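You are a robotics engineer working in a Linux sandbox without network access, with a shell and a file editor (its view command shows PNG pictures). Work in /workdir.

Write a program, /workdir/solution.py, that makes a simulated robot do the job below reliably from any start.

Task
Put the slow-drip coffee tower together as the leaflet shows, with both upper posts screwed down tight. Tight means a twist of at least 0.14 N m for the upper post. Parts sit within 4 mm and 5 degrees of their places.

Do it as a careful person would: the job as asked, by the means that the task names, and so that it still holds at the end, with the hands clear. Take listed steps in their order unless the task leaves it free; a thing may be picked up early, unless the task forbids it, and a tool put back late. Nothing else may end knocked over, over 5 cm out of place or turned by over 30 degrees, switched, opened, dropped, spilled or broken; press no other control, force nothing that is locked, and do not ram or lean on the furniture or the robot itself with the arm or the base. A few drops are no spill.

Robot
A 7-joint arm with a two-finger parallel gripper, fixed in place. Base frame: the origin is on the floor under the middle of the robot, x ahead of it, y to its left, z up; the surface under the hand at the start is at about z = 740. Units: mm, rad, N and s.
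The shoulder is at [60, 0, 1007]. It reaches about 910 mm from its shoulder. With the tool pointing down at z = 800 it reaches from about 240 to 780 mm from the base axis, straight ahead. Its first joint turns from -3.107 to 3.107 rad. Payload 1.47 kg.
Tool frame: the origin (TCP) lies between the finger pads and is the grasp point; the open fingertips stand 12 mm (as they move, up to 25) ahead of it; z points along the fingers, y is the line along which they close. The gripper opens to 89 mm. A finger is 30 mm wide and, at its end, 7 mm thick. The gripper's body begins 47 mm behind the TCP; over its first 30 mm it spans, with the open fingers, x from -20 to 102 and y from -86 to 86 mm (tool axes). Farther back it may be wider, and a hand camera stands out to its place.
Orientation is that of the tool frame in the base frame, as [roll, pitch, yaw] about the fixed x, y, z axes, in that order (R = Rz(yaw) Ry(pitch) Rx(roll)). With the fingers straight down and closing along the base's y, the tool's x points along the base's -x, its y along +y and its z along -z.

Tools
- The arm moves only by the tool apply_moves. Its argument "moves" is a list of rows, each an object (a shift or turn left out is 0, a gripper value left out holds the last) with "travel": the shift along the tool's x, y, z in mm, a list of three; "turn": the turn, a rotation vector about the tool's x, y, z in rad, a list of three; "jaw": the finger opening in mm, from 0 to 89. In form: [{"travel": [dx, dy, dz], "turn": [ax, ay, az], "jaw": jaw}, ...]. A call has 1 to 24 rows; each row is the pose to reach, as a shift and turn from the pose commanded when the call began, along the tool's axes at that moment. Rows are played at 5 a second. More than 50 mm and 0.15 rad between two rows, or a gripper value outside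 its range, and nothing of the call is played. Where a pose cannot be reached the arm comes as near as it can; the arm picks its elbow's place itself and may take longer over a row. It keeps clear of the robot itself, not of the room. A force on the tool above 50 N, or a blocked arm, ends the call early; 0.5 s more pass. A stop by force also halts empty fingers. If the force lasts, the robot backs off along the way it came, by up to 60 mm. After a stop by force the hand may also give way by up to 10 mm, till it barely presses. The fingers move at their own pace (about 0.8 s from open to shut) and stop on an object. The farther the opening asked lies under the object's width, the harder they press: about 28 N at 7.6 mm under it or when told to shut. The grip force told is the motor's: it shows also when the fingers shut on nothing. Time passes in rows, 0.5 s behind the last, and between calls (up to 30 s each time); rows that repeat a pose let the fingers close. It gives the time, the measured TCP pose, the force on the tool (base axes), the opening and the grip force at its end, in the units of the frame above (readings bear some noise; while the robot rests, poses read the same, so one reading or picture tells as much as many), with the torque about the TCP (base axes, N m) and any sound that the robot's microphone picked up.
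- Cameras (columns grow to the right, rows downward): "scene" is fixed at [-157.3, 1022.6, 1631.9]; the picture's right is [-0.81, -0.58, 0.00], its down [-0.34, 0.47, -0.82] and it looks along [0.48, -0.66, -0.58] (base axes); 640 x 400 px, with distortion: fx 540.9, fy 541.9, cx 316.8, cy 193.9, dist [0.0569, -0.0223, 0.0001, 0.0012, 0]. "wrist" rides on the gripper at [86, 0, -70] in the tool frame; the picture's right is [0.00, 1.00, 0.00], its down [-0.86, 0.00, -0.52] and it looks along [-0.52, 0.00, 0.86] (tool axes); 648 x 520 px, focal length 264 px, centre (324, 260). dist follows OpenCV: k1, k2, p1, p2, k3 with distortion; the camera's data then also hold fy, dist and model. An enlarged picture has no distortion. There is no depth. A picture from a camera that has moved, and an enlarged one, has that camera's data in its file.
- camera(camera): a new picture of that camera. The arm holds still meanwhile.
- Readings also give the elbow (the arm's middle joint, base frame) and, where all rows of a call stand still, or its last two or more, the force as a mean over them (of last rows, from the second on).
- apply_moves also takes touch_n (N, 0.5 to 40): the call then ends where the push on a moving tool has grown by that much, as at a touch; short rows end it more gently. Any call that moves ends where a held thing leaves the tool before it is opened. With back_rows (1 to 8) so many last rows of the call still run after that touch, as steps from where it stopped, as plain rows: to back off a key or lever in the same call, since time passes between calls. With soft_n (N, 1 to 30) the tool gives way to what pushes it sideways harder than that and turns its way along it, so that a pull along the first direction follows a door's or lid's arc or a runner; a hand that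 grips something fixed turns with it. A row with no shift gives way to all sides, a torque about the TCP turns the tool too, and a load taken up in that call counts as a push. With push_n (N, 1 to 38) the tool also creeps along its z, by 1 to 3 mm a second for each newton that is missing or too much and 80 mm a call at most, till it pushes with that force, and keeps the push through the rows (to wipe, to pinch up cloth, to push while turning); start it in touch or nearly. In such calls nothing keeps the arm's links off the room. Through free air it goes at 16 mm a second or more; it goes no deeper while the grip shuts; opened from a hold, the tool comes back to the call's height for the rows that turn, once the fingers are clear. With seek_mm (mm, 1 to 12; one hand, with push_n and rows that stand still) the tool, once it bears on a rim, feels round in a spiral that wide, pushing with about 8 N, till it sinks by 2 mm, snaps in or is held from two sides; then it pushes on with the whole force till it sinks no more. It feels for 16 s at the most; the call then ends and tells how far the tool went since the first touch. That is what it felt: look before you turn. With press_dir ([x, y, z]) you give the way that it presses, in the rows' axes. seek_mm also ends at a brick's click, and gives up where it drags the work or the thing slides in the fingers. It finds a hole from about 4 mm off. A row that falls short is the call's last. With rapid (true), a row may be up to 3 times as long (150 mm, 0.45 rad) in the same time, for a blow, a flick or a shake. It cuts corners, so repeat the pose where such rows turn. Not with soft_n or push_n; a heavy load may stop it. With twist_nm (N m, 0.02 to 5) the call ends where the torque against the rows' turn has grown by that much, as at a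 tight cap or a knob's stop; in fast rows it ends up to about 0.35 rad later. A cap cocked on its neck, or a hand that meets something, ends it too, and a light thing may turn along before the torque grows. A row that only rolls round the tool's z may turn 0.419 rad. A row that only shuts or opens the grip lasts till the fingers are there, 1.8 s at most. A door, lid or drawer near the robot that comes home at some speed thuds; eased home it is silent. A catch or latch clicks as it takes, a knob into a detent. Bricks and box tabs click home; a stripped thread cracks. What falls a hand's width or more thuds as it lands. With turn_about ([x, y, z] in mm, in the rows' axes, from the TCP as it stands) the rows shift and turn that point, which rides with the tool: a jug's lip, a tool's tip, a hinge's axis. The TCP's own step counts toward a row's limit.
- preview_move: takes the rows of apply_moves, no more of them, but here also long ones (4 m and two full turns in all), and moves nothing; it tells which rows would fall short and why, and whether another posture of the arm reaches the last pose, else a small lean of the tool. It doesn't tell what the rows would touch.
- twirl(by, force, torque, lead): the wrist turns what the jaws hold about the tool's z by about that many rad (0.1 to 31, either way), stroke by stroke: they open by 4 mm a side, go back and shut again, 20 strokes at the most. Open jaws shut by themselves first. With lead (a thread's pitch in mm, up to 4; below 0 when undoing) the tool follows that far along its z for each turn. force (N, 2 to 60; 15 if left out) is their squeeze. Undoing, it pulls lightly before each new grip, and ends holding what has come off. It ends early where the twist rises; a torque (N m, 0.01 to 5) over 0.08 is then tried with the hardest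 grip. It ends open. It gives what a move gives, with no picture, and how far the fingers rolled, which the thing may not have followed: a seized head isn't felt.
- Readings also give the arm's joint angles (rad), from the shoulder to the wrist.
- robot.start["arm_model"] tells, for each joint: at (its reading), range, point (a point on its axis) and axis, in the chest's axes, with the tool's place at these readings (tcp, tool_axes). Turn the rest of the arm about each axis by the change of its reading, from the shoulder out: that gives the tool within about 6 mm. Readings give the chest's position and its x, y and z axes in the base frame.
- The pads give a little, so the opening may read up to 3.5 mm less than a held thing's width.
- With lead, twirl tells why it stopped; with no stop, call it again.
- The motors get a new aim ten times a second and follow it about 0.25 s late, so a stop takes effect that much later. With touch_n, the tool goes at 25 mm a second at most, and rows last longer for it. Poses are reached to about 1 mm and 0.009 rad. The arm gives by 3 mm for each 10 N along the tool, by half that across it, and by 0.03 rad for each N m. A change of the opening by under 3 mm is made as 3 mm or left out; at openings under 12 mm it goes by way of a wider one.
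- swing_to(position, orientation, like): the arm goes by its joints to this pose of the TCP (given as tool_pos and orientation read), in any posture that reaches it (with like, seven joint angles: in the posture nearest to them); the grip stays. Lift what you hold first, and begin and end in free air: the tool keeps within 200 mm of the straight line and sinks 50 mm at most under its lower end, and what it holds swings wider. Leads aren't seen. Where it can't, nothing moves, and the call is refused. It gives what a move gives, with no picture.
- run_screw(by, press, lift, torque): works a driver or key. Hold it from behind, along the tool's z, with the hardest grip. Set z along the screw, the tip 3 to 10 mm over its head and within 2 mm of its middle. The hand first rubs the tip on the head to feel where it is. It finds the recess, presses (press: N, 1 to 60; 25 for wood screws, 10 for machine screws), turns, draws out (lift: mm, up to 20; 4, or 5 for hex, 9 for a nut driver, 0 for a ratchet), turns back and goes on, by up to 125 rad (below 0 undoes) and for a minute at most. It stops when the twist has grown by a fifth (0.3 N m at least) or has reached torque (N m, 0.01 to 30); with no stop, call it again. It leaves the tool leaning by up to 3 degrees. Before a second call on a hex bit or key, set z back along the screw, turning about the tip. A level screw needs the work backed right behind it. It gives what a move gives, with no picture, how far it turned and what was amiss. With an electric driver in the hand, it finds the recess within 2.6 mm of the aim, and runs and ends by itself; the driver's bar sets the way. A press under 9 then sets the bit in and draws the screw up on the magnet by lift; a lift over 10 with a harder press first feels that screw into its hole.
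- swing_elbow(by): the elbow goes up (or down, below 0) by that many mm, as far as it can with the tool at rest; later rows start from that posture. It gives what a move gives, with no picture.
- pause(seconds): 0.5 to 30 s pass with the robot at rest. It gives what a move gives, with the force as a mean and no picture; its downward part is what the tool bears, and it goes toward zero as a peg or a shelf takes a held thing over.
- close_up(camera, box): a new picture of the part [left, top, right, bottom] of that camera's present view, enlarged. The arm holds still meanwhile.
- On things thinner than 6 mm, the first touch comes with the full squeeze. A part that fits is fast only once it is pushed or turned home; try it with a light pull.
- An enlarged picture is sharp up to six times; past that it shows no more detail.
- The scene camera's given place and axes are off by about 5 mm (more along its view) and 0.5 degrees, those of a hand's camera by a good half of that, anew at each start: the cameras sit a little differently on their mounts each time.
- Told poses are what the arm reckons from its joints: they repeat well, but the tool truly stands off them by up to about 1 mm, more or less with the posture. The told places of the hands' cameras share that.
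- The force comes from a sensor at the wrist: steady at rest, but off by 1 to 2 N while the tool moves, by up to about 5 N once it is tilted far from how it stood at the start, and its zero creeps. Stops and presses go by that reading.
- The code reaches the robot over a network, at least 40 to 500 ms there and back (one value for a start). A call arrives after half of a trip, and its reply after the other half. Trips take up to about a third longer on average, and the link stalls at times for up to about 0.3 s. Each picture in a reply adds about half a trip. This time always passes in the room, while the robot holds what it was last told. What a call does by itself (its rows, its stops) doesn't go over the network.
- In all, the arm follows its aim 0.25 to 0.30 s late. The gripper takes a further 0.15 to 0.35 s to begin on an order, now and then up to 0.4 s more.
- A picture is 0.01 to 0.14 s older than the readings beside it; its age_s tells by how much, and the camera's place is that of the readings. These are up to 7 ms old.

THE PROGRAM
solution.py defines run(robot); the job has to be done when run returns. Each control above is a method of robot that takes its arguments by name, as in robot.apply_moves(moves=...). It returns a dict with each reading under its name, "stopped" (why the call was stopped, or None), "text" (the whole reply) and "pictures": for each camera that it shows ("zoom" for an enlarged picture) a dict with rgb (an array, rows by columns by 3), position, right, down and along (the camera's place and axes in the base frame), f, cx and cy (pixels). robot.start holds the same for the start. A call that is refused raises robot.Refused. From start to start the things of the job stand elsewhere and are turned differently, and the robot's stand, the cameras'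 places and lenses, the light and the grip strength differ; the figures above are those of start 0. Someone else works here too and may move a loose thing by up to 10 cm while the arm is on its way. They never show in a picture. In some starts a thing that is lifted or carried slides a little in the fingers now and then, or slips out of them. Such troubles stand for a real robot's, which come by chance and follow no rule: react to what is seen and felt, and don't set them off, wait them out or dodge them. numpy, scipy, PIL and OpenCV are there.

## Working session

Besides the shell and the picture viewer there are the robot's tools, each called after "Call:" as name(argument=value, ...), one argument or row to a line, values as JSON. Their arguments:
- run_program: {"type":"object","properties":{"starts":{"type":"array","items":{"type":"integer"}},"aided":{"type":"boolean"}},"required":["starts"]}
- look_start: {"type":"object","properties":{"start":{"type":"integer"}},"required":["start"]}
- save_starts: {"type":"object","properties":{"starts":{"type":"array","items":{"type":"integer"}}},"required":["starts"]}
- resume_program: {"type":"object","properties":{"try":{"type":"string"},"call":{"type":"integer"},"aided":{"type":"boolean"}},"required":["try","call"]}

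Start 0 reads:
time_s: 0.0
tool_pos: [416.9, 39.2, 1090.9]
orientation: [3.141, 0.0, 3.14]
wrist_force: [0.0, 0.0, 0.0]
moment: [0.0, 0.0, 0.0]
opening: 88.7
finger_force: 0.1
joint angles: [1.41, -0.777, -0.848, 2.039, -0.557, 1.663, -2.468]
elbow: [69.9, -185.0, 1239.9]
chest position: [-0.1, -0.1, 1006.9]
chest axes: [[1.0, -0.0002, 0.0], [0.0002, 1.0, 0.0], [0.0, 0.0, 1.0]]
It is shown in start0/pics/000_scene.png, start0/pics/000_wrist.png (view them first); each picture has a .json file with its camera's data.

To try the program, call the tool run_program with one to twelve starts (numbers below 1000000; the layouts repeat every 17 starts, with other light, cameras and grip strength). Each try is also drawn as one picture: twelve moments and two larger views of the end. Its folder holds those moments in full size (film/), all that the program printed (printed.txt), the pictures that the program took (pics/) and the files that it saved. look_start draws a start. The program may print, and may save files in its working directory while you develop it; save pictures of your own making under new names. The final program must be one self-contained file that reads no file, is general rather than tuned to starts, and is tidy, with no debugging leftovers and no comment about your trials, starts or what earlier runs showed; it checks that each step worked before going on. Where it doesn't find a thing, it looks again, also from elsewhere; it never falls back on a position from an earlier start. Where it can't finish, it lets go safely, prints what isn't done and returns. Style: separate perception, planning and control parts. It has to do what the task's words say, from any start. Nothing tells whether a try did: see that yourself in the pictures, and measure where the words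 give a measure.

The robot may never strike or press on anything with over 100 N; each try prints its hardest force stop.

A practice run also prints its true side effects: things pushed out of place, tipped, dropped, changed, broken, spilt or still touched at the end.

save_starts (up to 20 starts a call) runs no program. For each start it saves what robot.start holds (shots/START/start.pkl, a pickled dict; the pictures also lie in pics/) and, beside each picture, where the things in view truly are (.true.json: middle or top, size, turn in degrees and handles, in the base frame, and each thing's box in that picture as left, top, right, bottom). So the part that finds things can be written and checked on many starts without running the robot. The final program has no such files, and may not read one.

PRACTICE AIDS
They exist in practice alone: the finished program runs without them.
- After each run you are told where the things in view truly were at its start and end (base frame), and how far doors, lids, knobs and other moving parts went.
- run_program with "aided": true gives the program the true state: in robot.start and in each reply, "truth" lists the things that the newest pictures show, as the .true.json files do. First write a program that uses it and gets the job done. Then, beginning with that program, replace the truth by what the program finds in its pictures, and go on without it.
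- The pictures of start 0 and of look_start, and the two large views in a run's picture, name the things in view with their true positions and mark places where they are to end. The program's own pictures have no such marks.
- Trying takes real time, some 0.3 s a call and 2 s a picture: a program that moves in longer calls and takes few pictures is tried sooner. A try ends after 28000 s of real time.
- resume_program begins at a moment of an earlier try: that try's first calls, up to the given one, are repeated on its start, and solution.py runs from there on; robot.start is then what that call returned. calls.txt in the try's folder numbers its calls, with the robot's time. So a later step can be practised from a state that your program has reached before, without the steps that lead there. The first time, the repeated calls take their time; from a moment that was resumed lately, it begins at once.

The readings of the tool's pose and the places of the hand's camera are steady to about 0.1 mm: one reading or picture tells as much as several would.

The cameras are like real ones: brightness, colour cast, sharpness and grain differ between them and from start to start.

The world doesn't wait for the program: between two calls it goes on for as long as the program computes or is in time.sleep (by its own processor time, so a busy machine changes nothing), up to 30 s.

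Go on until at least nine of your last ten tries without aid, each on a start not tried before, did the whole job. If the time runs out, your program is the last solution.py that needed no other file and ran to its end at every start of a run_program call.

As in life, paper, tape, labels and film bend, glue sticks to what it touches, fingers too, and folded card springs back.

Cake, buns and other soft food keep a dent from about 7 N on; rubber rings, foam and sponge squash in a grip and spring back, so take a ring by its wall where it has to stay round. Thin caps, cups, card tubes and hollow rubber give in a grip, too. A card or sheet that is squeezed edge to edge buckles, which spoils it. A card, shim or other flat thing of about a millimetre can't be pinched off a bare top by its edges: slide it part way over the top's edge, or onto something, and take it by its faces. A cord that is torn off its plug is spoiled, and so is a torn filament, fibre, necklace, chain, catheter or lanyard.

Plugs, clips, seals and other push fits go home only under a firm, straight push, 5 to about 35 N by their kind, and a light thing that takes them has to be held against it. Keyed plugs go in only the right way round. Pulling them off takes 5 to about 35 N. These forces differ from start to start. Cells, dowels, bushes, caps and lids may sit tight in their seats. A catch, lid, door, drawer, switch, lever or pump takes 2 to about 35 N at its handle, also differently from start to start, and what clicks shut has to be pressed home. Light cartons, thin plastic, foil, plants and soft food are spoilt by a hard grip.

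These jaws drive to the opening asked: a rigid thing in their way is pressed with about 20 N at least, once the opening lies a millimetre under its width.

```bash
cd /workdir && ls -laR . | head -50 && cat start0/pics/*.json; nproc; python3 -V
```

```text
.:
total 16
drwxr-xr-x  4 agent agent 4096 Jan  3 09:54 .
drwxr-xr-x 22 root  root  4096 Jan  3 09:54 ..
drwxr-xr-x  2 agent agent 4096 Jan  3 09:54 pics
drwxr-xr-x  3 agent agent 4096 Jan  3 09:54 start0

./pics:
total 8
drwxr-xr-x 2 agent agent 4096 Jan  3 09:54 .
drwxr-xr-x 4 agent agent 4096 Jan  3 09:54 ..

./start0:
total 12
drwxr-xr-x 3 agent agent 4096 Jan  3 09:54 .
drwxr-xr-x 4 agent agent 4096 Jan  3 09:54 ..
drwxr-xr-x 2 agent agent 4096 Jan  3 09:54 pics

./start0/pics:
total 916
drwxr-xr-x 2 agent agent   4096 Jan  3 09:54 .
drwxr-xr-x 3 agent agent   4096 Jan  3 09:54 ..
-rw-r--r-- 1 agent agent    275 Jan  1  1970 000_scene.json
-rw-r--r-- 1 agent agent 433206 Jan  1  1970 000_scene.png
-rw-r--r-- 1 agent agent    193 Jan  1  1970 000_wrist.json
-rw-r--r-- 1 agent agent 484300 Jan  1  1970 000_wrist.png
{"position": [-157.3, 1022.6, 1631.9], "right": [-0.8111, -0.5849, 0.0], "down": [-0.3364, 0.4665, -0.8181], "along": [0.4785, -0.6636, -0.5751], "f": 540.9, "cx": 316.8, "cy": 193.9, "fy": 541.9, "dist": [0.0569, -0.0223, 0.0001, 0.0012, 0], "model": "radial", "age_s": 0.1}{"position": [331.3, 39.2, 1161.0], "right": [0.0008, 1.0, 0.0002], "down": [0.8558, -0.0008, 0.5172], "along": [0.5172, -0.0003, -0.8558], "f": 263.8, "cx": 324.0, "cy": 260.0, "age_s": 0.054}2
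Python 3.13.15
```

View /workdir/start0/pics/000_scene.png

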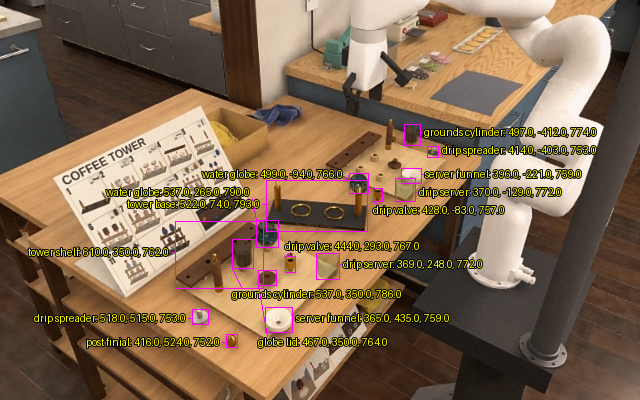

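View /workdir/start0/pics/000_wrist.png

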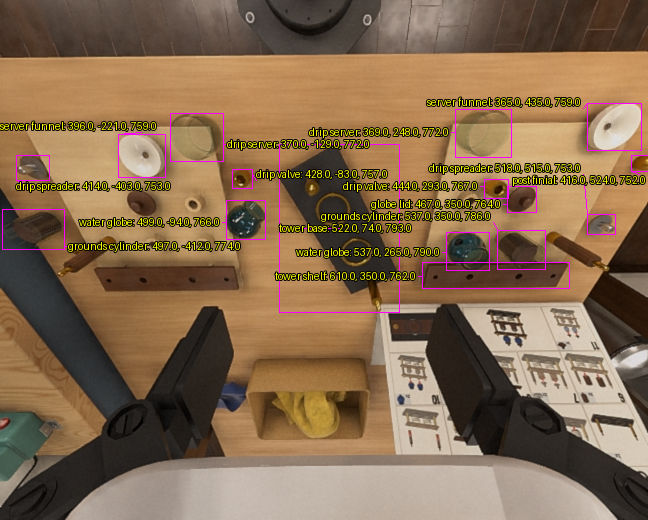

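Call:
save_starts(
  starts=[0,1,2,3,4,5,6,7,8,9,10,11,12,13,14,15,16],
)

```text
shots/0: start.pkl, pics/000_scene.true.json, pics/000_wrist.true.json
shots/1: start.pkl, pics/000_scene.true.json, pics/000_wrist.true.json
shots/2: start.pkl, pics/000_scene.true.json, pics/000_wrist.true.json
shots/3: start.pkl, pics/000_scene.true.json, pics/000_wrist.true.json
shots/4: start.pkl, pics/000_scene.true.json, pics/000_wrist.true.json
shots/5: start.pkl, pics/000_scene.true.json, pics/000_wrist.true.json
shots/6: start.pkl, pics/000_scene.true.json, pics/000_wrist.true.json
shots/7: start.pkl, pics/000_scene.true.json, pics/000_wrist.true.json
shots/8: start.pkl, pics/000_scene.true.json, pics/000_wrist.true.json
shots/9: start.pkl, pics/000_scene.true.json, pics/000_wrist.true.json
shots/10: start.pkl, pics/000_scene.true.json, pics/000_wrist.true.json
shots/11: start.pkl, pics/000_scene.true.json, pics/000_wrist.true.json
shots/12: start.pkl, pics/000_scene.true.json, pics/000_wrist.true.json
shots/13: start.pkl, pics/000_scene.true.json, pics/000_wrist.true.json
shots/14: start.pkl, pics/000_scene.true.json, pics/000_wrist.true.json
shots/15: start.pkl, pics/000_scene.true.json, pics/000_wrist.true.json
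shots/16: start.pkl, pics/000_scene.true.json, pics/000_wrist.true.json
```

```bash
cd /workdir && ls -R shots | head -30; cat shots/0/pics/*.true.json; python3 -c "
import pickle
d=pickle.load(open('shots/0/start.pkl','rb'))
for k,v in d.items():
    if k!='pictures': print(k,':',v)
print({k:{a:(b if a!='rgb' else b.shape) for a,b in v.items()} for k,v in d['pictures'].items()})
"; pip list 2>/dev/null
```

```text
shots:
0
1
10
11
12
13
14
15
16
2
3
4
5
6
7
8
9

shots/0:
pics
start.pkl

shots/0/pics:
000_scene.json
000_scene.png
000_scene.true.json
000_wrist.json
000_wrist.png
000_wrist.true.json
{"time_s": 0.0, "things": [{"name": "tower base", "centre": [522.0, 74.0, 793.0], "size": [260.0, 100.0, 106.0], "yaw": -152.0, "tilt": 0, "foot_top_z": [740.0, 846.0], "box": [266, 180, 367, 231]}, {"name": "drip server", "centre": [369.0, 248.0, 772.0], "size": [54.0, 54.0, 45.0], "yaw": 34.0, "tilt": 0, "foot_top_z": [750.0, 795.0], "box": [316, 253, 339, 279]}, {"name": "server funnel", "centre": [365.0, 435.0, 759.0], "size": [56.0, 56.0, 18.0], "yaw": -154.0, "tilt": 0, "foot_top_z": [750.0, 768.0], "box": [265, 307, 292, 332]}, {"name": "grounds cylinder", "centre": [537.0, 350.0, 786.0], "size": [44.0, 44.0, 68.0], "yaw": -90.0, "tilt": 0, "foot_top_z": [752.0, 820.0], "box": [232, 239, 253, 268]}, {"name": "drip spreader", "centre": [518.0, 515.0, 753.0], "size": [36.0, 36.0, 26.0], "yaw": -4.0, "tilt": 0, "foot_top_z": [740.0, 766.0], "box": [192, 309, 208, 324]}, {"name": "drip valve", "centre": [444.0, 293.0, 767.0], "size": [25.0, 25.0, 34.0], "yaw": 88.0, "tilt": 0, "foot_top_z": [750.0, 784.0], "box": [285, 256, 295, 272]}, {"name": "water globe", "centre": [537.0, 265.0, 790.0], "size": [56.0, 53.0, 68.0], "yaw": -90.0, "tilt": 0, "foot_top_z": [756.0, 824.0],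 "box": [256, 220, 278, 247]}, {"name": "globe lid", "centre": [467.0, 350.0, 764.0], "size": [42.0, 42.0, 28.0], "yaw": -90.0, "tilt": 0, "foot_top_z": [750.0, 778.0], "box": [258, 270, 276, 285]}, {"name": "post finial", "centre": [416.0, 524.0, 752.0], "size": [20.0, 20.0, 25.0], "yaw": 2.0, "tilt": 0, "foot_top_z": [740.0, 765.0], "box": [226, 334, 237, 347]}, {"name": "tower shelf", "centre": [610.0, 350.0, 762.0], "size": [250.0, 50.0, 8.0], "yaw": -90.0, "tilt": 0, "foot_top_z": [758.0, 766.0], "box": [175, 221, 263, 288]}, {"name": "drip server", "centre": [370.0, -129.0, 772.0], "size": [54.0, 54.0, 45.0], "yaw": 178.0, "tilt": 0, "foot_top_z": [750.0, 795.0], "box": [395, 178, 415, 201]}, {"name": "server funnel", "centre": [396.0, -221.0, 759.0], "size": [56.0, 56.0, 18.0], "yaw": 73.0, "tilt": 0, "foot_top_z": [750.0, 768.0], "box": [401, 168, 421, 183]}, {"name": "grounds cylinder", "centre": [497.0, -412.0, 774.0], "size": [44.0, 44.0, 68.0], "yaw": -32.0, "tilt": 0, "foot_top_z": [740.0, 808.0], "box": [404, 124, 420, 145]}, {"name": "drip spreader", "centre": [414.0, -403.0, 753.0], "size": [36.0, 36.0, 26.0], "yaw": -67.0, "tilt": 0, "foot_top_z": [740.0, 766.0], "box": [427, 146, 438, 157]}, {"name": "drip valve", "centre": [428.0, -83.0, 757.0], "size": [25.0, 25.0, 34.0], "yaw": -33.0, "tilt": 0, "foot_top_z": [740.0, 774.0], "box": [373, 188, 382, 201]}, {"name": "water globe", "centre": [499.0, -94.0, 766.0], "size": [56.0, 53.0, 68.0], "yaw": 63.0, "tilt": 83, "foot_top_z": [727.0, 805.0], "box": [349, 173, 368, 193]}]}{"time_s": 0.0, "things": [{"name": "tower base", "centre": [522.0, 74.0, 793.0], "size": [260.0, 100.0, 106.0], "yaw": -152.0, "tilt": 0, "foot_top_z": [740.0, 846.0], "box": [279, 144, 399, 312]}, {"name": "drip server", "centre":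 [369.0, 248.0, 772.0], "size": [54.0, 54.0, 45.0], "yaw": 34.0, "tilt": 0, "foot_top_z": [750.0, 795.0], "box": [455, 109, 511, 157]}, {"name": "server funnel", "centre": [365.0, 435.0, 759.0], "size": [56.0, 56.0, 18.0], "yaw": -154.0, "tilt": 0, "foot_top_z": [750.0, 768.0], "box": [587, 103, 641, 150]}, {"name": "grounds cylinder", "centre": [537.0, 350.0, 786.0], "size": [44.0, 44.0, 68.0], "yaw": -90.0, "tilt": 0, "foot_top_z": [752.0, 820.0], "box": [497, 230, 545, 269]}, {"name": "drip spreader", "centre": [518.0, 515.0, 753.0], "size": [36.0, 36.0, 26.0], "yaw": -4.0, "tilt": 0, "foot_top_z": [740.0, 766.0], "box": [587, 214, 615, 234]}, {"name": "drip valve", "centre": [444.0, 293.0, 767.0], "size": [25.0, 25.0, 34.0], "yaw": 88.0, "tilt": 0, "foot_top_z": [750.0, 784.0], "box": [484, 179, 508, 198]}, {"name": "water globe", "centre": [537.0, 265.0, 790.0], "size": [56.0, 53.0, 68.0], "yaw": -90.0, "tilt": 0, "foot_top_z": [756.0, 824.0], "box": [446, 232, 489, 270]}, {"name": "globe lid", "centre": [467.0, 350.0, 764.0], "size": [42.0, 42.0, 28.0], "yaw": -90.0, "tilt": 0, "foot_top_z": [750.0, 778.0], "box": [507, 186, 536, 212]}, {"name": "post finial", "centre": [416.0, 524.0, 752.0], "size": [20.0, 20.0, 25.0], "yaw": 2.0, "tilt": 0, "foot_top_z": [740.0, 765.0], "box": [631, 155, 648, 171]}, {"name": "tower shelf", "centre": [610.0, 350.0, 762.0], "size": [250.0, 50.0, 8.0], "yaw": -90.0, "tilt": 0, "foot_top_z": [758.0, 766.0], "box": [422, 262, 569, 288]}, {"name": "drip server", "centre": [370.0, -129.0, 772.0], "size": [54.0, 54.0, 45.0], "yaw": 178.0, "tilt": 0, "foot_top_z": [750.0, 795.0], "box": [170, 113, 223, 161]}, {"name": "server funnel", "centre": [396.0, -221.0, 759.0], "size": [56.0, 56.0, 18.0], "yaw": 73.0, "tilt": 0, "foot_top_z": [750.0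, 768.0], "box": [118, 134, 165, 177]}, {"name": "grounds cylinder", "centre": [497.0, -412.0, 774.0], "size": [44.0, 44.0, 68.0], "yaw": -32.0, "tilt": 0, "foot_top_z": [740.0, 808.0], "box": [2, 209, 64, 249]}, {"name": "drip spreader", "centre": [414.0, -403.0, 753.0], "size": [36.0, 36.0, 26.0], "yaw": -67.0, "tilt": 0, "foot_top_z": [740.0, 766.0], "box": [16, 155, 49, 180]}, {"name": "drip valve", "centre": [428.0, -83.0, 757.0], "size": [25.0, 25.0, 34.0], "yaw": -33.0, "tilt": 0, "foot_top_z": [740.0, 774.0], "box": [232, 169, 252, 188]}, {"name": "water globe", "centre": [499.0, -94.0, 766.0], "size": [56.0, 53.0, 68.0], "yaw": 63.0, "tilt": 83, "foot_top_z": [727.0, 805.0], "box": [226, 200, 265, 239]}]}stopped : None
text : time_s: 0.0
tool_pos: [416.9, 39.2, 1090.9]
orientation: [3.141, 0.0, 3.14]
wrist_force: [0.0, 0.0, 0.0]
moment: [0.0, 0.0, 0.0]
opening: 88.7
finger_force: 0.1
joint angles: [1.41, -0.777, -0.848, 2.039, -0.557, 1.663, -2.468]
elbow: [69.9, -185.0, 1239.9]
chest position: [-0.1, -0.1, 1006.9]
chest axes: [[1.0, -0.0002, 0.0], [0.0002, 1.0, 0.0], [0.0, 0.0, 1.0]]
time_s : 0.0
tool_pos : [416.9, 39.2, 1090.9]
orientation : [3.141, 0.0, 3.14]
wrist_force : [0.0, 0.0, 0.0]
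moment : [0.0, 0.0, 0.0]
opening : 88.7
finger_force : 0.1
joint angles : [1.41, -0.777, -0.848, 2.039, -0.557, 1.663, -2.468]
elbow : [69.9, -185.0, 1239.9]
chest position : [-0.1, -0.1, 1006.9]
chest axes : [[1.0, -0.0002, 0.0], [0.0002, 1.0, 0.0], [0.0, 0.0, 1.0]]
arm_model : {'at': [1.41023, -0.77702, -0.84823, 2.03767, -0.55641, 1.66365, -2.46807], 'range': [[-3.05433, 3.05433], [-2.02458, 2.05949], [-3.05433, 3.05433], [-0.05236, 3.15905], [-3.05433, 3.05433], [-1.65806, 3.10669], [-3.05433, 3.05433]], 'point': [[60.0, 0.0, 0.0], [60.0, 0.0, 0.0], [27.2, -202.8, 208.9], [70.0, -184.7, 233.2], [357.5, -8.1, 330.7], [357.5, -8.1, 330.7], [416.9, 39.3, 233.7]], 'axis': [[0.0, 0.0, 1.0], [-0.9871, 0.1598, 0.0], [-0.1121, -0.6922, 0.713], [-0.5674, 0.6336, 0.5259], [0.7789, 0.6202, 0.0932], [-0.6229, 0.7823, 0.0002], [0.0002, 0.0004, -1.0]], 'slides': [False, False, False, False, False, False, False], 'tcp': [417.0, 39.3, 83.9], 'tool_axes': [[-1.0, 0.001, -0.0002], [0.001, 1.0, 0.0004], [0.0002, 0.0004, -1.0]]}
{'scene': {'position': array([-157.3, 1022.6, 1631.9]), 'right': array([-0.8111, -0.5849,  0.    ]), 'down': array([-0.3364,  0.4665, -0.8181]), 'along': array([ 0.4785, -0.6636, -0.5751]), 'f': 540.9, 'cx': 316.8, 'cy': 193.9, 'fy': 541.9, 'dist': array([ 0.0569, -0.0223,  0.0001,  0.0012,  0.    ]), 'model': 'radial', 'age_s': 0.1, 'rgb': (400, 640, 3)}, 'wrist': {'position': array([ 331.3,   39.2, 1161. ]), 'right': array([8.e-04, 1.e+00, 2.e-04]), 'down': array([ 8.558e-01, -8.000e-04,  5.172e-01]), 'along': array([ 5.172e-01, -3.000e-04, -8.558e-01]), 'f': 263.8, 'cx': 324.0, 'cy': 260.0, 'age_s': 0.054, 'rgb': (520, 648, 3)}}
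```

```bash
cd /workdir && cat > solution.py <<'EOF'
import numpy as np
def run(robot):
    r = robot.close_up(camera="scene", box=[40,100,240,290])
    print(r['text'])
    print({a:(b if a!='rgb' else b.shape) for a,b in r['pictures']['zoom'].items()})
    robot.close_up(camera="scene", box=[150,200,370,360])
    robot.close_up(camera="scene", box=[310,100,460,220])
    robot.close_up(camera="scene", box=[255,160,385,245])
    robot.close_up(camera="wrist", box=[0,90,280,310])
    robot.close_up(camera="wrist", box=[400,90,648,310])
    robot.close_up(camera="wrist", box=[240,130,440,320])
    r=robot.swing_to(position=[600,300,1100], orientation=[3.1416,0,3.1416])
    print(r['text'])
    robot.camera(camera="wrist")
EOF
python3 -c "
import json
for s in range(17):
    print('---',s)
    seen={}
    for c in ('scene','wrist'):
        for t in json.load(open(f'shots/{s}/pics/000_{c}.true.json'))['things']:
            seen[(t['name'],tuple(t['centre']))]=t
    for k,t in sorted(seen.items()): print(' ',t['name'],t['centre'],t['size'],t['yaw'],t['tilt'],t['foot_top_z']) if s<4 else None
"
```

```text
--- 0
  drip server [369.0, 248.0, 772.0] [54.0, 54.0, 45.0] 34.0 0 [750.0, 795.0]
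  drip server [370.0, -129.0, 772.0] [54.0, 54.0, 45.0] 178.0 0 [750.0, 795.0]
  drip spreader [414.0, -403.0, 753.0] [36.0, 36.0, 26.0] -67.0 0 [740.0, 766.0]
  drip spreader [518.0, 515.0, 753.0] [36.0, 36.0, 26.0] -4.0 0 [740.0, 766.0]
  drip valve [428.0, -83.0, 757.0] [25.0, 25.0, 34.0] -33.0 0 [740.0, 774.0]
  drip valve [444.0, 293.0, 767.0] [25.0, 25.0, 34.0] 88.0 0 [750.0, 784.0]
  globe lid [467.0, 350.0, 764.0] [42.0, 42.0, 28.0] -90.0 0 [750.0, 778.0]
  grounds cylinder [497.0, -412.0, 774.0] [44.0, 44.0, 68.0] -32.0 0 [740.0, 808.0]
  grounds cylinder [537.0, 350.0, 786.0] [44.0, 44.0, 68.0] -90.0 0 [752.0, 820.0]
  post finial [416.0, 524.0, 752.0] [20.0, 20.0, 25.0] 2.0 0 [740.0, 765.0]
  server funnel [365.0, 435.0, 759.0] [56.0, 56.0, 18.0] -154.0 0 [750.0, 768.0]
  server funnel [396.0, -221.0, 759.0] [56.0, 56.0, 18.0] 73.0 0 [750.0, 768.0]
  tower base [522.0, 74.0, 793.0] [260.0, 100.0, 106.0] -152.0 0 [740.0, 846.0]
  tower shelf [610.0, 350.0, 762.0] [250.0, 50.0, 8.0] -90.0 0 [758.0, 766.0]
  water globe [499.0, -94.0, 766.0] [56.0, 53.0, 68.0] 63.0 83 [727.0, 805.0]
  water globe [537.0, 265.0, 790.0] [56.0, 53.0, 68.0] -90.0 0 [756.0, 824.0]
--- 1
  drip server [52.0, 479.0, 762.0] [54.0, 54.0, 45.0] -136.0 0 [740.0, 785.0]
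  drip server [433.0, 200.0, 772.0] [54.0, 54.0, 45.0] -45.0 0 [750.0, 795.0]
  drip spreader [34.0, 590.0, 763.0] [36.0, 36.0, 26.0] -3.0 0 [750.0, 776.0]
  drip spreader [577.0, 94.0, 763.0] [36.0, 36.0, 26.0] -128.0 0 [750.0, 776.0]
  drip valve [143.0, 554.0, 767.0] [25.0, 25.0, 34.0] -89.0 0 [750.0, 784.0]
  drip valve [402.0, 251.0, 757.0] [25.0, 25.0, 34.0] -153.0 0 [740.0, 774.0]
  globe lid [-49.0, 576.0, 754.0] [42.0, 42.0, 28.0] 124.0 0 [740.0, 768.0]
  grounds cylinder [167.0, 663.0, 786.0] [44.0, 44.0, 68.0] -45.0 0 [752.0, 820.0]
  grounds cylinder [626.0, 39.0, 774.0] [44.0, 44.0, 68.0] -77.0 0 [740.0, 808.0]
  post finial [12.0, 725.0, 749.0] [20.0, 20.0, 25.0] -2.0 90 [736.0, 762.0]
  server funnel [-83.0, 655.0, 749.0] [56.0, 56.0, 18.0] 11.0 0 [740.0, 758.0]
  server funnel [493.0, 139.0, 759.0] [56.0, 56.0, 18.0] -45.0 0 [750.0, 768.0]
  tower base [411.0, 456.0, 793.0] [260.0, 100.0, 106.0] 42.0 0 [740.0, 846.0]
  tower shelf [219.0, 714.0, 762.0] [250.0, 50.0, 8.0] -45.0 0 [758.0, 766.0]
  water globe [227.0, 603.0, 790.0] [56.0, 53.0, 68.0] -45.0 0 [756.0, 824.0]
  water globe [532.0, 299.0, 790.0] [56.0, 53.0, 68.0] -45.0 0 [756.0, 824.0]
--- 2
  drip server [490.0, 377.0, 772.0] [54.0, 54.0, 45.0] -76.0 0 [750.0, 795.0]
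  drip server [497.0, -65.0, 772.0] [54.0, 54.0, 45.0] -90.0 0 [750.0, 795.0]
  drip spreader [497.0, -235.0, 763.0] [36.0, 36.0, 26.0] -90.0 0 [750.0, 776.0]
  drip spreader [594.0, 634.0, 753.0] [36.0, 36.0, 26.0] -81.0 0 [740.0, 766.0]
  drip valve [567.0, 413.0, 767.0] [25.0, 25.0, 34.0] -75.0 0 [750.0, 784.0]
  drip valve [624.0, -87.0, 767.0] [25.0, 25.0, 34.0] -81.0 0 [750.0, 784.0]
  globe lid [443.0, 574.0, 755.0] [42.0, 42.0, 28.0] 1.0 6 [739.0, 771.0]
  grounds cylinder [637.0, -150.0, 786.0] [44.0, 44.0, 68.0] -90.0 0 [752.0, 820.0]
  grounds cylinder [637.0, 450.0, 786.0] [44.0, 44.0, 68.0] -90.0 0 [752.0, 820.0]
  post finial [554.0, 490.0, 762.0] [20.0, 20.0, 25.0] 22.0 0 [750.0, 775.0]
  server funnel [475.0, 461.0, 759.0] [56.0, 56.0, 18.0] -157.0 0 [750.0, 768.0]
  server funnel [497.0, -150.0, 759.0] [56.0, 56.0, 18.0] -90.0 0 [750.0, 768.0]
  tower base [607.0, 177.0, 793.0] [260.0, 100.0, 106.0] -27.0 0 [740.0, 846.0]
  tower shelf [710.0, 450.0, 762.0] [250.0, 50.0, 8.0] -90.0 0 [758.0, 766.0]
  water globe [623.0, 28.0, 774.0] [56.0, 53.0, 68.0] 174.0 0 [740.0, 808.0]
  water globe [637.0, 365.0, 790.0] [56.0, 53.0, 68.0] -90.0 0 [756.0, 824.0]
--- 3
  drip server [341.0, 309.0, 768.0] [54.0, 54.0, 45.0] -98.0 17 [737.0, 798.0]
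  drip server [374.0, -60.0, 770.0] [54.0, 54.0, 45.0] 154.0 27 [733.0, 807.0]
  drip spreader [450.0, -285.0, 763.0] [36.0, 36.0, 26.0] 41.0 0 [750.0, 776.0]
  drip spreader [490.0, 507.0, 763.0] [36.0, 36.0, 26.0] -165.0 0 [750.0, 776.0]
  drip valve [312.0, 382.0, 757.0] [25.0, 25.0, 34.0] 88.0 0 [740.0, 774.0]
  drip valve [558.0, -12.0, 757.0] [25.0, 25.0, 34.0] -70.0 0 [740.0, 774.0]
  globe lid [335.0, 540.0, 754.0] [42.0, 42.0, 28.0] -136.0 0 [740.0, 768.0]
  grounds cylinder [403.0, -204.0, 784.0] [44.0, 44.0, 68.0] 38.0 0 [750.0, 818.0]
  grounds cylinder [537.0, 400.0, 786.0] [44.0, 44.0, 68.0] -90.0 0 [752.0, 820.0]
  post finial [503.0, 574.0, 752.0] [20.0, 20.0, 25.0] 102.0 0 [740.0, 765.0]
  server funnel [414.0, -373.0, 749.0] [56.0, 56.0, 18.0] 156.0 0 [740.0, 758.0]
  server funnel [457.0, 378.0, 759.0] [56.0, 56.0, 18.0] 109.0 0 [750.0, 768.0]
  tower base [520.0, 134.0, 793.0] [260.0, 100.0, 106.0] 11.0 0 [740.0, 846.0]
  tower shelf [610.0, 400.0, 762.0] [250.0, 50.0, 8.0] -90.0 0 [758.0, 766.0]
  water globe [537.0, -115.0, 790.0] [56.0, 53.0, 68.0] -90.0 0 [756.0, 824.0]
  water globe [537.0, 315.0, 790.0] [56.0, 53.0, 68.0] -90.0 0 [756.0, 824.0]
--- 4
--- 5
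--- 6
--- 7
--- 8
--- 9
--- 10
--- 11
--- 12
--- 13
--- 14
--- 15
--- 16
```

Call:
run_program(
  starts=[0],
  aided=true,
)

```text
start 0: the program ran to its end; ended at 3 s after 9 calls; force stops 0; side effects: none; picture: runs/002_start0/film.png
truly, at the start (base frame, mm): tower base middle [522.0, 74.0, 793.0], turned -152.0 degrees; drip server middle [369.0, 248.0, 772.0], turned 34.0 degrees; server funnel middle [365.0, 435.0, 759.0], turned -154.0 degrees; grounds cylinder middle [537.0, 350.0, 786.0], turned -90.0 degrees; drip spreader middle [518.0, 515.0, 753.0], turned -4.0 degrees; drip valve middle [444.0, 293.0, 767.0], turned 88.0 degrees; water globe middle [537.0, 265.0, 790.0], turned -90.0 degrees; globe lid middle [467.0, 350.0, 764.0], turned -90.0 degrees; post finial middle [416.0, 524.0, 752.0], turned 2.0 degrees; tower shelf middle [610.0, 350.0, 762.0], turned -90.0 degrees; drip server middle [370.0, -129.0, 772.0], turned 178.0 degrees; server funnel middle [396.0, -221.0, 759.0], turned 73.0 degrees; grounds cylinder middle [497.0, -412.0, 774.0], turned -32.0 degrees; drip spreader middle [414.0, -403.0, 753.0], turned -67.0 degrees; drip valve middle [428.0, -83.0, 757.0], turned -33.0 degrees; water globe middle [499.0, -94.0, 766.0], turned 63.0 degrees
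truly, at the end (base frame, mm): tower base middle [522.0, 74.0, 793.0], turned -152.0 degrees; drip server middle [369.0, 248.0, 772.0], turned 34.0 degrees; server funnel middle [365.0, 435.0, 759.0], turned -154.0 degrees; grounds cylinder middle [537.0, 350.0, 786.0], turned -90.0 degrees; drip spreader middle [518.0, 515.0, 753.0], turned -4.0 degrees; drip valve middle [444.0, 293.0, 767.0], turned 88.0 degrees; water globe middle [537.0, 265.0, 790.0], turned -90.0 degrees; globe lid middle [467.0, 350.0, 764.0], turned -90.0 degrees; post finial middle [416.0, 524.0, 752.0], turned 2.0 degrees; tower shelf middle [610.0, 350.0, 762.0], turned -90.0 degrees; drip server middle [370.0, -129.0, 772.0], turned 178.0 degrees; server funnel middle [396.0, -221.0, 759.0], turned 73.0 degrees; grounds cylinder middle [497.0, -412.0, 774.0], turned -32.0 degrees; drip spreader middle [414.0, -403.0, 753.0], turned -67.0 degrees; drip valve middle [428.0, -83.0, 757.0], turned -33.0 degrees; water globe middle [499.0, -94.0, 766.0], turned 63.0 degrees
2.10 times; it has an f, cx and cy of its own
{'position': array([-157.3, 1022.6, 1631.9]), 'right': array([-0.8111, -0.5849,  0.    ]), 'down': array([-0.3364,  0.4665, -0.8181]), 'along': array([ 0.4785, -0.6636, -0.5751]), 'f': 1134.2, 'cx': 687.2, 'cy': 196.1, 'age_s': 0.093, 'rgb': (397, 640, 3)}
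time_s: 3.2
tool_pos: [600.3, 300.1, 1100.5]
orientation: [3.141, 0.003, 3.14]
wrist_force: [0.1, 0.0, 0.3]
moment: [-0.01, 0.02, 0.0]
opening: 88.7
finger_force: 0.2
joint angles: [0.274, 0.688, 0.541, 0.737, -0.344, 1.777, -2.505]
elbow: [265.2, 85.8, 1205.0]
chest position: [0.0, -0.1, 1006.9]
chest axes: [[1.0, -0.0002, 0.0], [0.0002, 1.0, 0.0], [0.0, 0.0, 1.0]]
```

```bash
cd /workdir && ls -R runs; cat runs/002_start0/calls.txt
```

```text
runs:
002_start0

runs/002_start0:
calls.txt
film
film.png
pics
printed.txt
solution.py

runs/002_start0/film:
00_0s.png
01_0s.png
02_0s.png
03_0s.png
04_0s.png
05_0s.png
06_3s.png
07_3s.png
08_3s.png
09_3s.png
10_3s.png
11_3s.png

runs/002_start0/pics:
000_scene.json
000_scene.png
000_wrist.json
000_wrist.png
001_zoom.json
001_zoom.png
002_zoom.json
002_zoom.png
003_zoom.json
003_zoom.png
004_zoom.json
004_zoom.png
005_zoom.json
005_zoom.png
006_zoom.json
006_zoom.png
007_zoom.json
007_zoom.png
009_wrist.json
009_wrist.png
1 0.1 s close_up
2 0.2 s close_up
3 0.3 s close_up
4 0.4 s close_up
5 0.5 s close_up
6 0.6 s close_up
7 0.7 s close_up
8 3.2 s swing_to
9 3.3 s camera
```

View /workdir/runs/002_start0/film.png

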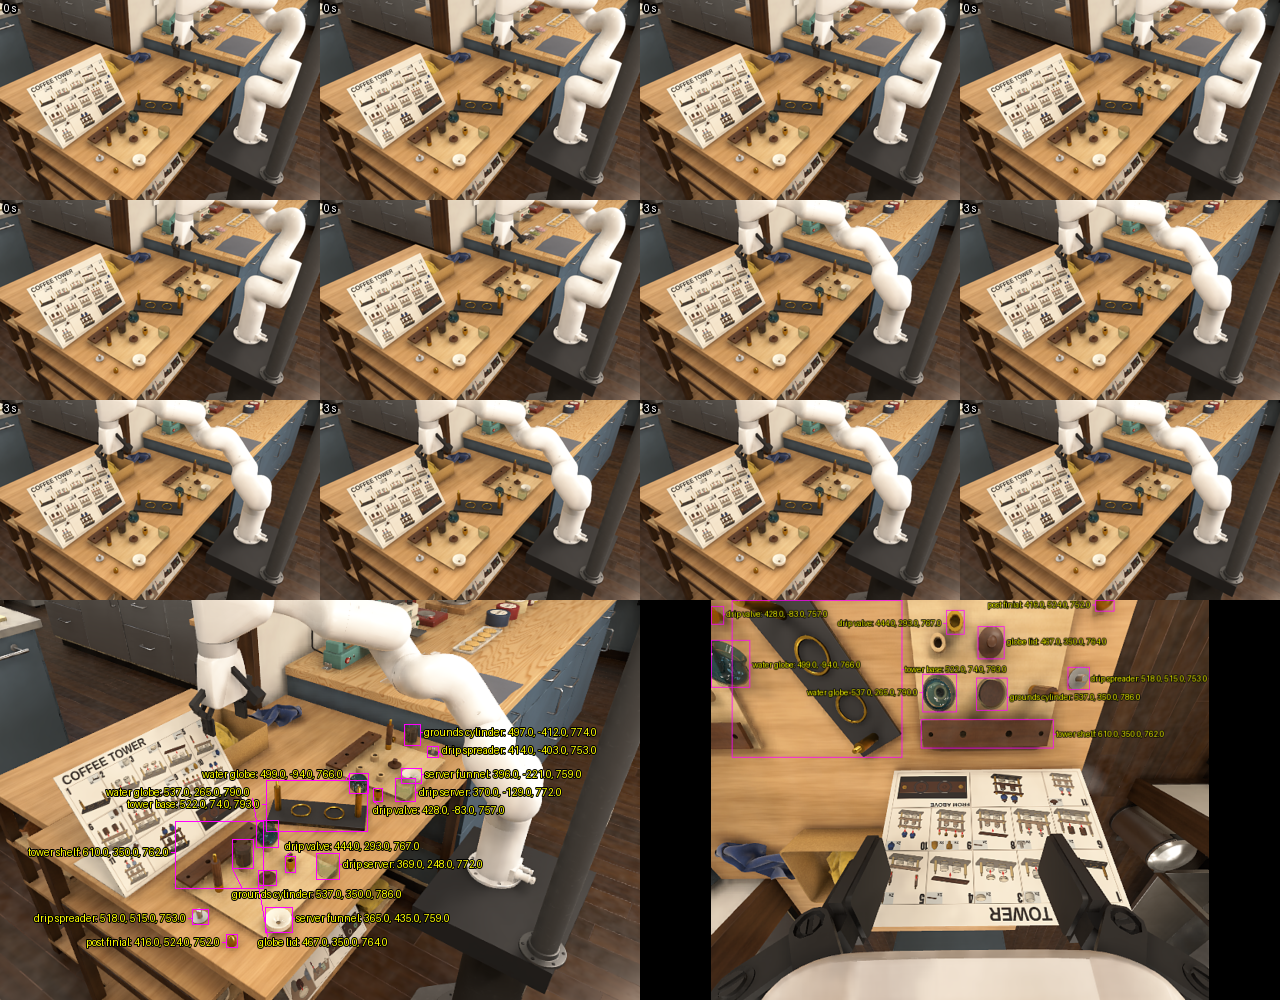

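View /workdir/runs/002_start0/pics/001_zoom.png

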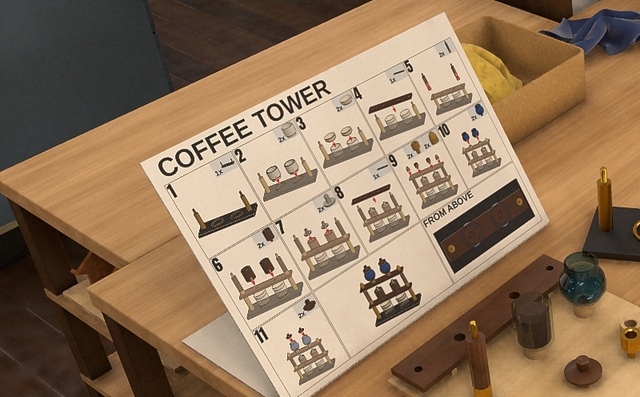

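View /workdir/runs/002_start0/pics/002_zoom.png

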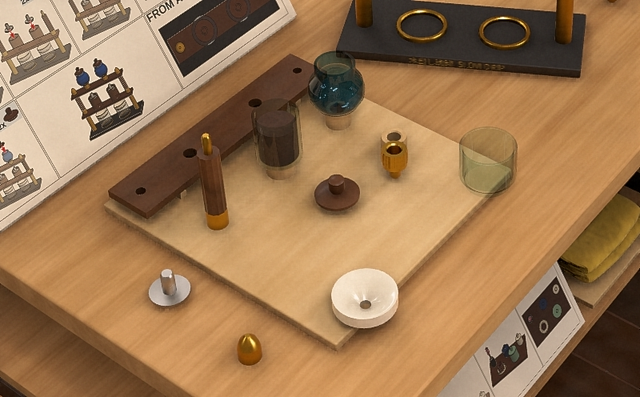

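View /workdir/runs/002_start0/pics/003_zoom.png

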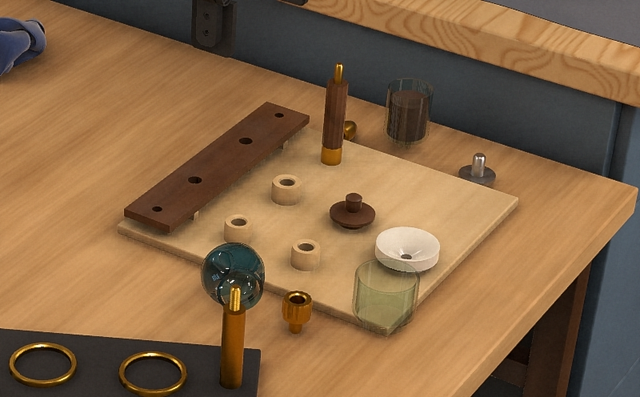

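View /workdir/runs/002_start0/pics/004_zoom.png

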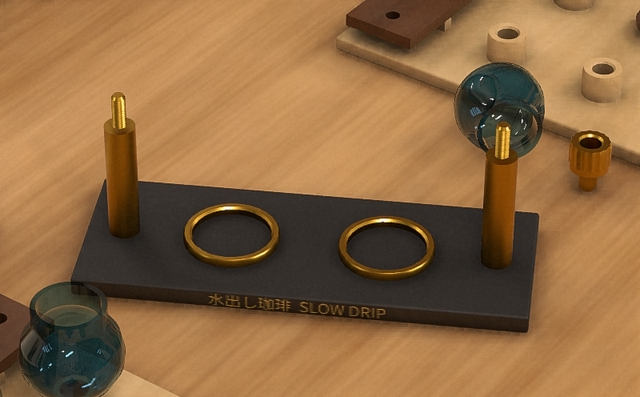

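View /workdir/runs/002_start0/pics/005_zoom.png

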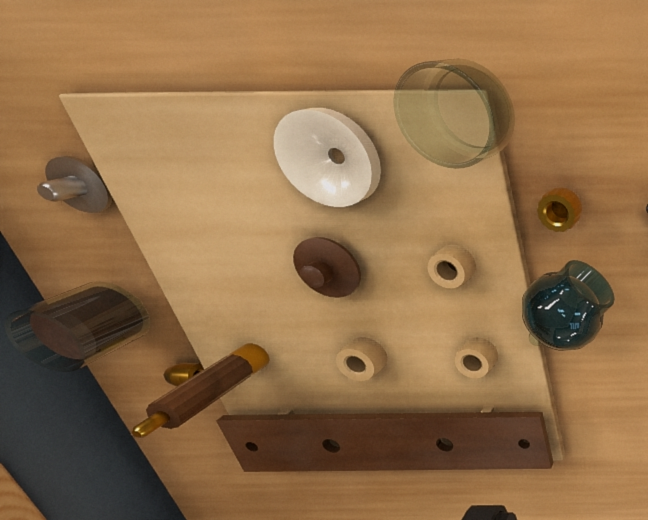

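```bash
cd /workdir && cat > solution.py <<'EOF'
import numpy as np
from scipy.spatial.transform import Rotation as Rot
def run(robot):
    for box in ([75,155,145,215],[115,135,185,195],[150,110,220,170],[90,185,160,245],[130,160,200,220],[160,140,230,200],[105,215,175,280],[150,180,230,245]):
        robot.close_up(camera="scene", box=box)
    R=Rot.from_euler('xyz',[3.1416,0,3.1416])
    R2=Rot.from_euler('y',-0.35)*R
    r=robot.swing_to(position=[620,350,1010], orientation=list(R2.as_euler('xyz')))
    print(r['text'])
    robot.camera(camera="wrist")
    for y in (60,160,260):
        for x in (120,250,380):
            robot.close_up(camera="wrist", box=[x,y,x+150,y+120])
EOF
```

```text
(no output)
```

Call:
run_program(
  starts=[0],
  aided=true,
)

```text
start 0: the program ran to its end; ended at 4 s after 19 calls; force stops 0; side effects: none; picture: runs/003_start0/film.png
truly, at the start (base frame, mm): tower base middle [522.0, 74.0, 793.0], turned -152.0 degrees; drip server middle [369.0, 248.0, 772.0], turned 34.0 degrees; server funnel middle [365.0, 435.0, 759.0], turned -154.0 degrees; grounds cylinder middle [537.0, 350.0, 786.0], turned -90.0 degrees; drip spreader middle [518.0, 515.0, 753.0], turned -4.0 degrees; drip valve middle [444.0, 293.0, 767.0], turned 88.0 degrees; water globe middle [537.0, 265.0, 790.0], turned -90.0 degrees; globe lid middle [467.0, 350.0, 764.0], turned -90.0 degrees; post finial middle [416.0, 524.0, 752.0], turned 2.0 degrees; tower shelf middle [610.0, 350.0, 762.0], turned -90.0 degrees; drip server middle [370.0, -129.0, 772.0], turned 178.0 degrees; server funnel middle [396.0, -221.0, 759.0], turned 73.0 degrees; grounds cylinder middle [497.0, -412.0, 774.0], turned -32.0 degrees; drip spreader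 middle [414.0, -403.0, 753.0], turned -67.0 degrees; drip valve middle [428.0, -83.0, 757.0], turned -33.0 degrees; water globe middle [499.0, -94.0, 766.0], turned 63.0 degrees
truly, at the end (base frame, mm): tower base middle [522.0, 74.0, 793.0], turned -152.0 degrees; drip server middle [369.0, 248.0, 772.0], turned 34.0 degrees; server funnel middle [365.0, 435.0, 759.0], turned -154.0 degrees; grounds cylinder middle [537.0, 350.0, 786.0], turned -90.0 degrees; drip spreader middle [518.0, 515.0, 753.0], turned -4.0 degrees; drip valve middle [444.0, 293.0, 767.0], turned 88.0 degrees; water globe middle [537.0, 265.0, 790.0], turned -90.0 degrees; globe lid middle [467.0, 350.0, 764.0], turned -90.0 degrees; post finial middle [416.0, 524.0, 752.0], turned 2.0 degrees; tower shelf middle [610.0, 350.0, 762.0], turned -90.0 degrees; drip server middle [370.0, -129.0, 772.0], turned 178.0 degrees; server funnel middle [396.0, -221.0, 759.0], turned 73.0 degrees; grounds cylinder middle [497.0, -412.0, 774.0], turned -32.0 degrees; drip spreader middle [414.0, -403.0, 753.0], turned -67.0 degrees; drip valve middle [428.0, -83.0, 757.0], turned -33.0 degrees; water globe middle [499.0, -94.0, 766.0], turned 63.0 degrees
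time_s: 3.2
tool_pos: [619.9, 350.6, 1009.5]
orientation: [-3.138, 0.353, -3.138]
wrist_force: [0.3, -0.5, 0.6]
moment: [0.07, 0.08, 0.02]
opening: 88.7
finger_force: 0.2
joint angles: [0.501, 0.426, 0.152, 1.457, -0.323, 0.997, -2.374]
elbow: [204.2, 87.8, 1252.0]
chest position: [-0.1, -0.1, 1006.9]
chest axes: [[1.0, 0.0, 0.0], [0.0, 1.0, 0.0], [0.0, 0.0, 1.0]]
```

```bash
cd /workdir && cat > mont.py <<'EOF'
import sys, cv2, numpy as np
def mont(files,out,cols=2,scale=1.0,rot=False):
    ims=[cv2.imread(f) if isinstance(f,str) else f for f in files]
    if rot: ims=[cv2.rotate(i,cv2.ROTATE_180) for i in ims]
    ims=[cv2.resize(i,None,fx=scale,fy=scale,interpolation=cv2.INTER_AREA if scale<1 else cv2.INTER_CUBIC) for i in ims]
    h=max(i.shape[0] for i in ims); w=max(i.shape[1] for i in ims)
    rows=(len(ims)+cols-1)//cols
    M=np.zeros((rows*h,cols*w,3),np.uint8)
    for k,i in enumerate(ims):
        M[k//cols*h:k//cols*h+i.shape[0],k%cols*w:k%cols*w+i.shape[1]]=i
    cv2.imwrite(out,M)
if __name__=='__main__':
    mont(sys.argv[4:],sys.argv[1],int(sys.argv[2]),float(sys.argv[3]))
EOF
mkdir -p tmp; P=runs/003_start0/pics; ls $P/*.png; python3 mont.py tmp/a.png 2 1 $P/00[1-4]_zoom.png;  python3 mont.py tmp/b.png 2 1 $P/00[5-8]_zoom.png; python3 -c "
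from mont import mont
import glob
f=sorted(glob.glob('$P/01[1-9]_zoom.png'))[::-1]
mont(f,'tmp/c.png',3,1,True)"
```

```text
runs/003_start0/pics/000_scene.png
runs/003_start0/pics/000_wrist.png
runs/003_start0/pics/001_zoom.png
runs/003_start0/pics/002_zoom.png
runs/003_start0/pics/003_zoom.png
runs/003_start0/pics/004_zoom.png
runs/003_start0/pics/005_zoom.png
runs/003_start0/pics/006_zoom.png
runs/003_start0/pics/007_zoom.png
runs/003_start0/pics/008_zoom.png
runs/003_start0/pics/010_wrist.png
runs/003_start0/pics/011_zoom.png
runs/003_start0/pics/012_zoom.png
runs/003_start0/pics/013_zoom.png
runs/003_start0/pics/014_zoom.png
runs/003_start0/pics/015_zoom.png
runs/003_start0/pics/016_zoom.png
runs/003_start0/pics/017_zoom.png
runs/003_start0/pics/018_zoom.png
runs/003_start0/pics/019_zoom.png
```

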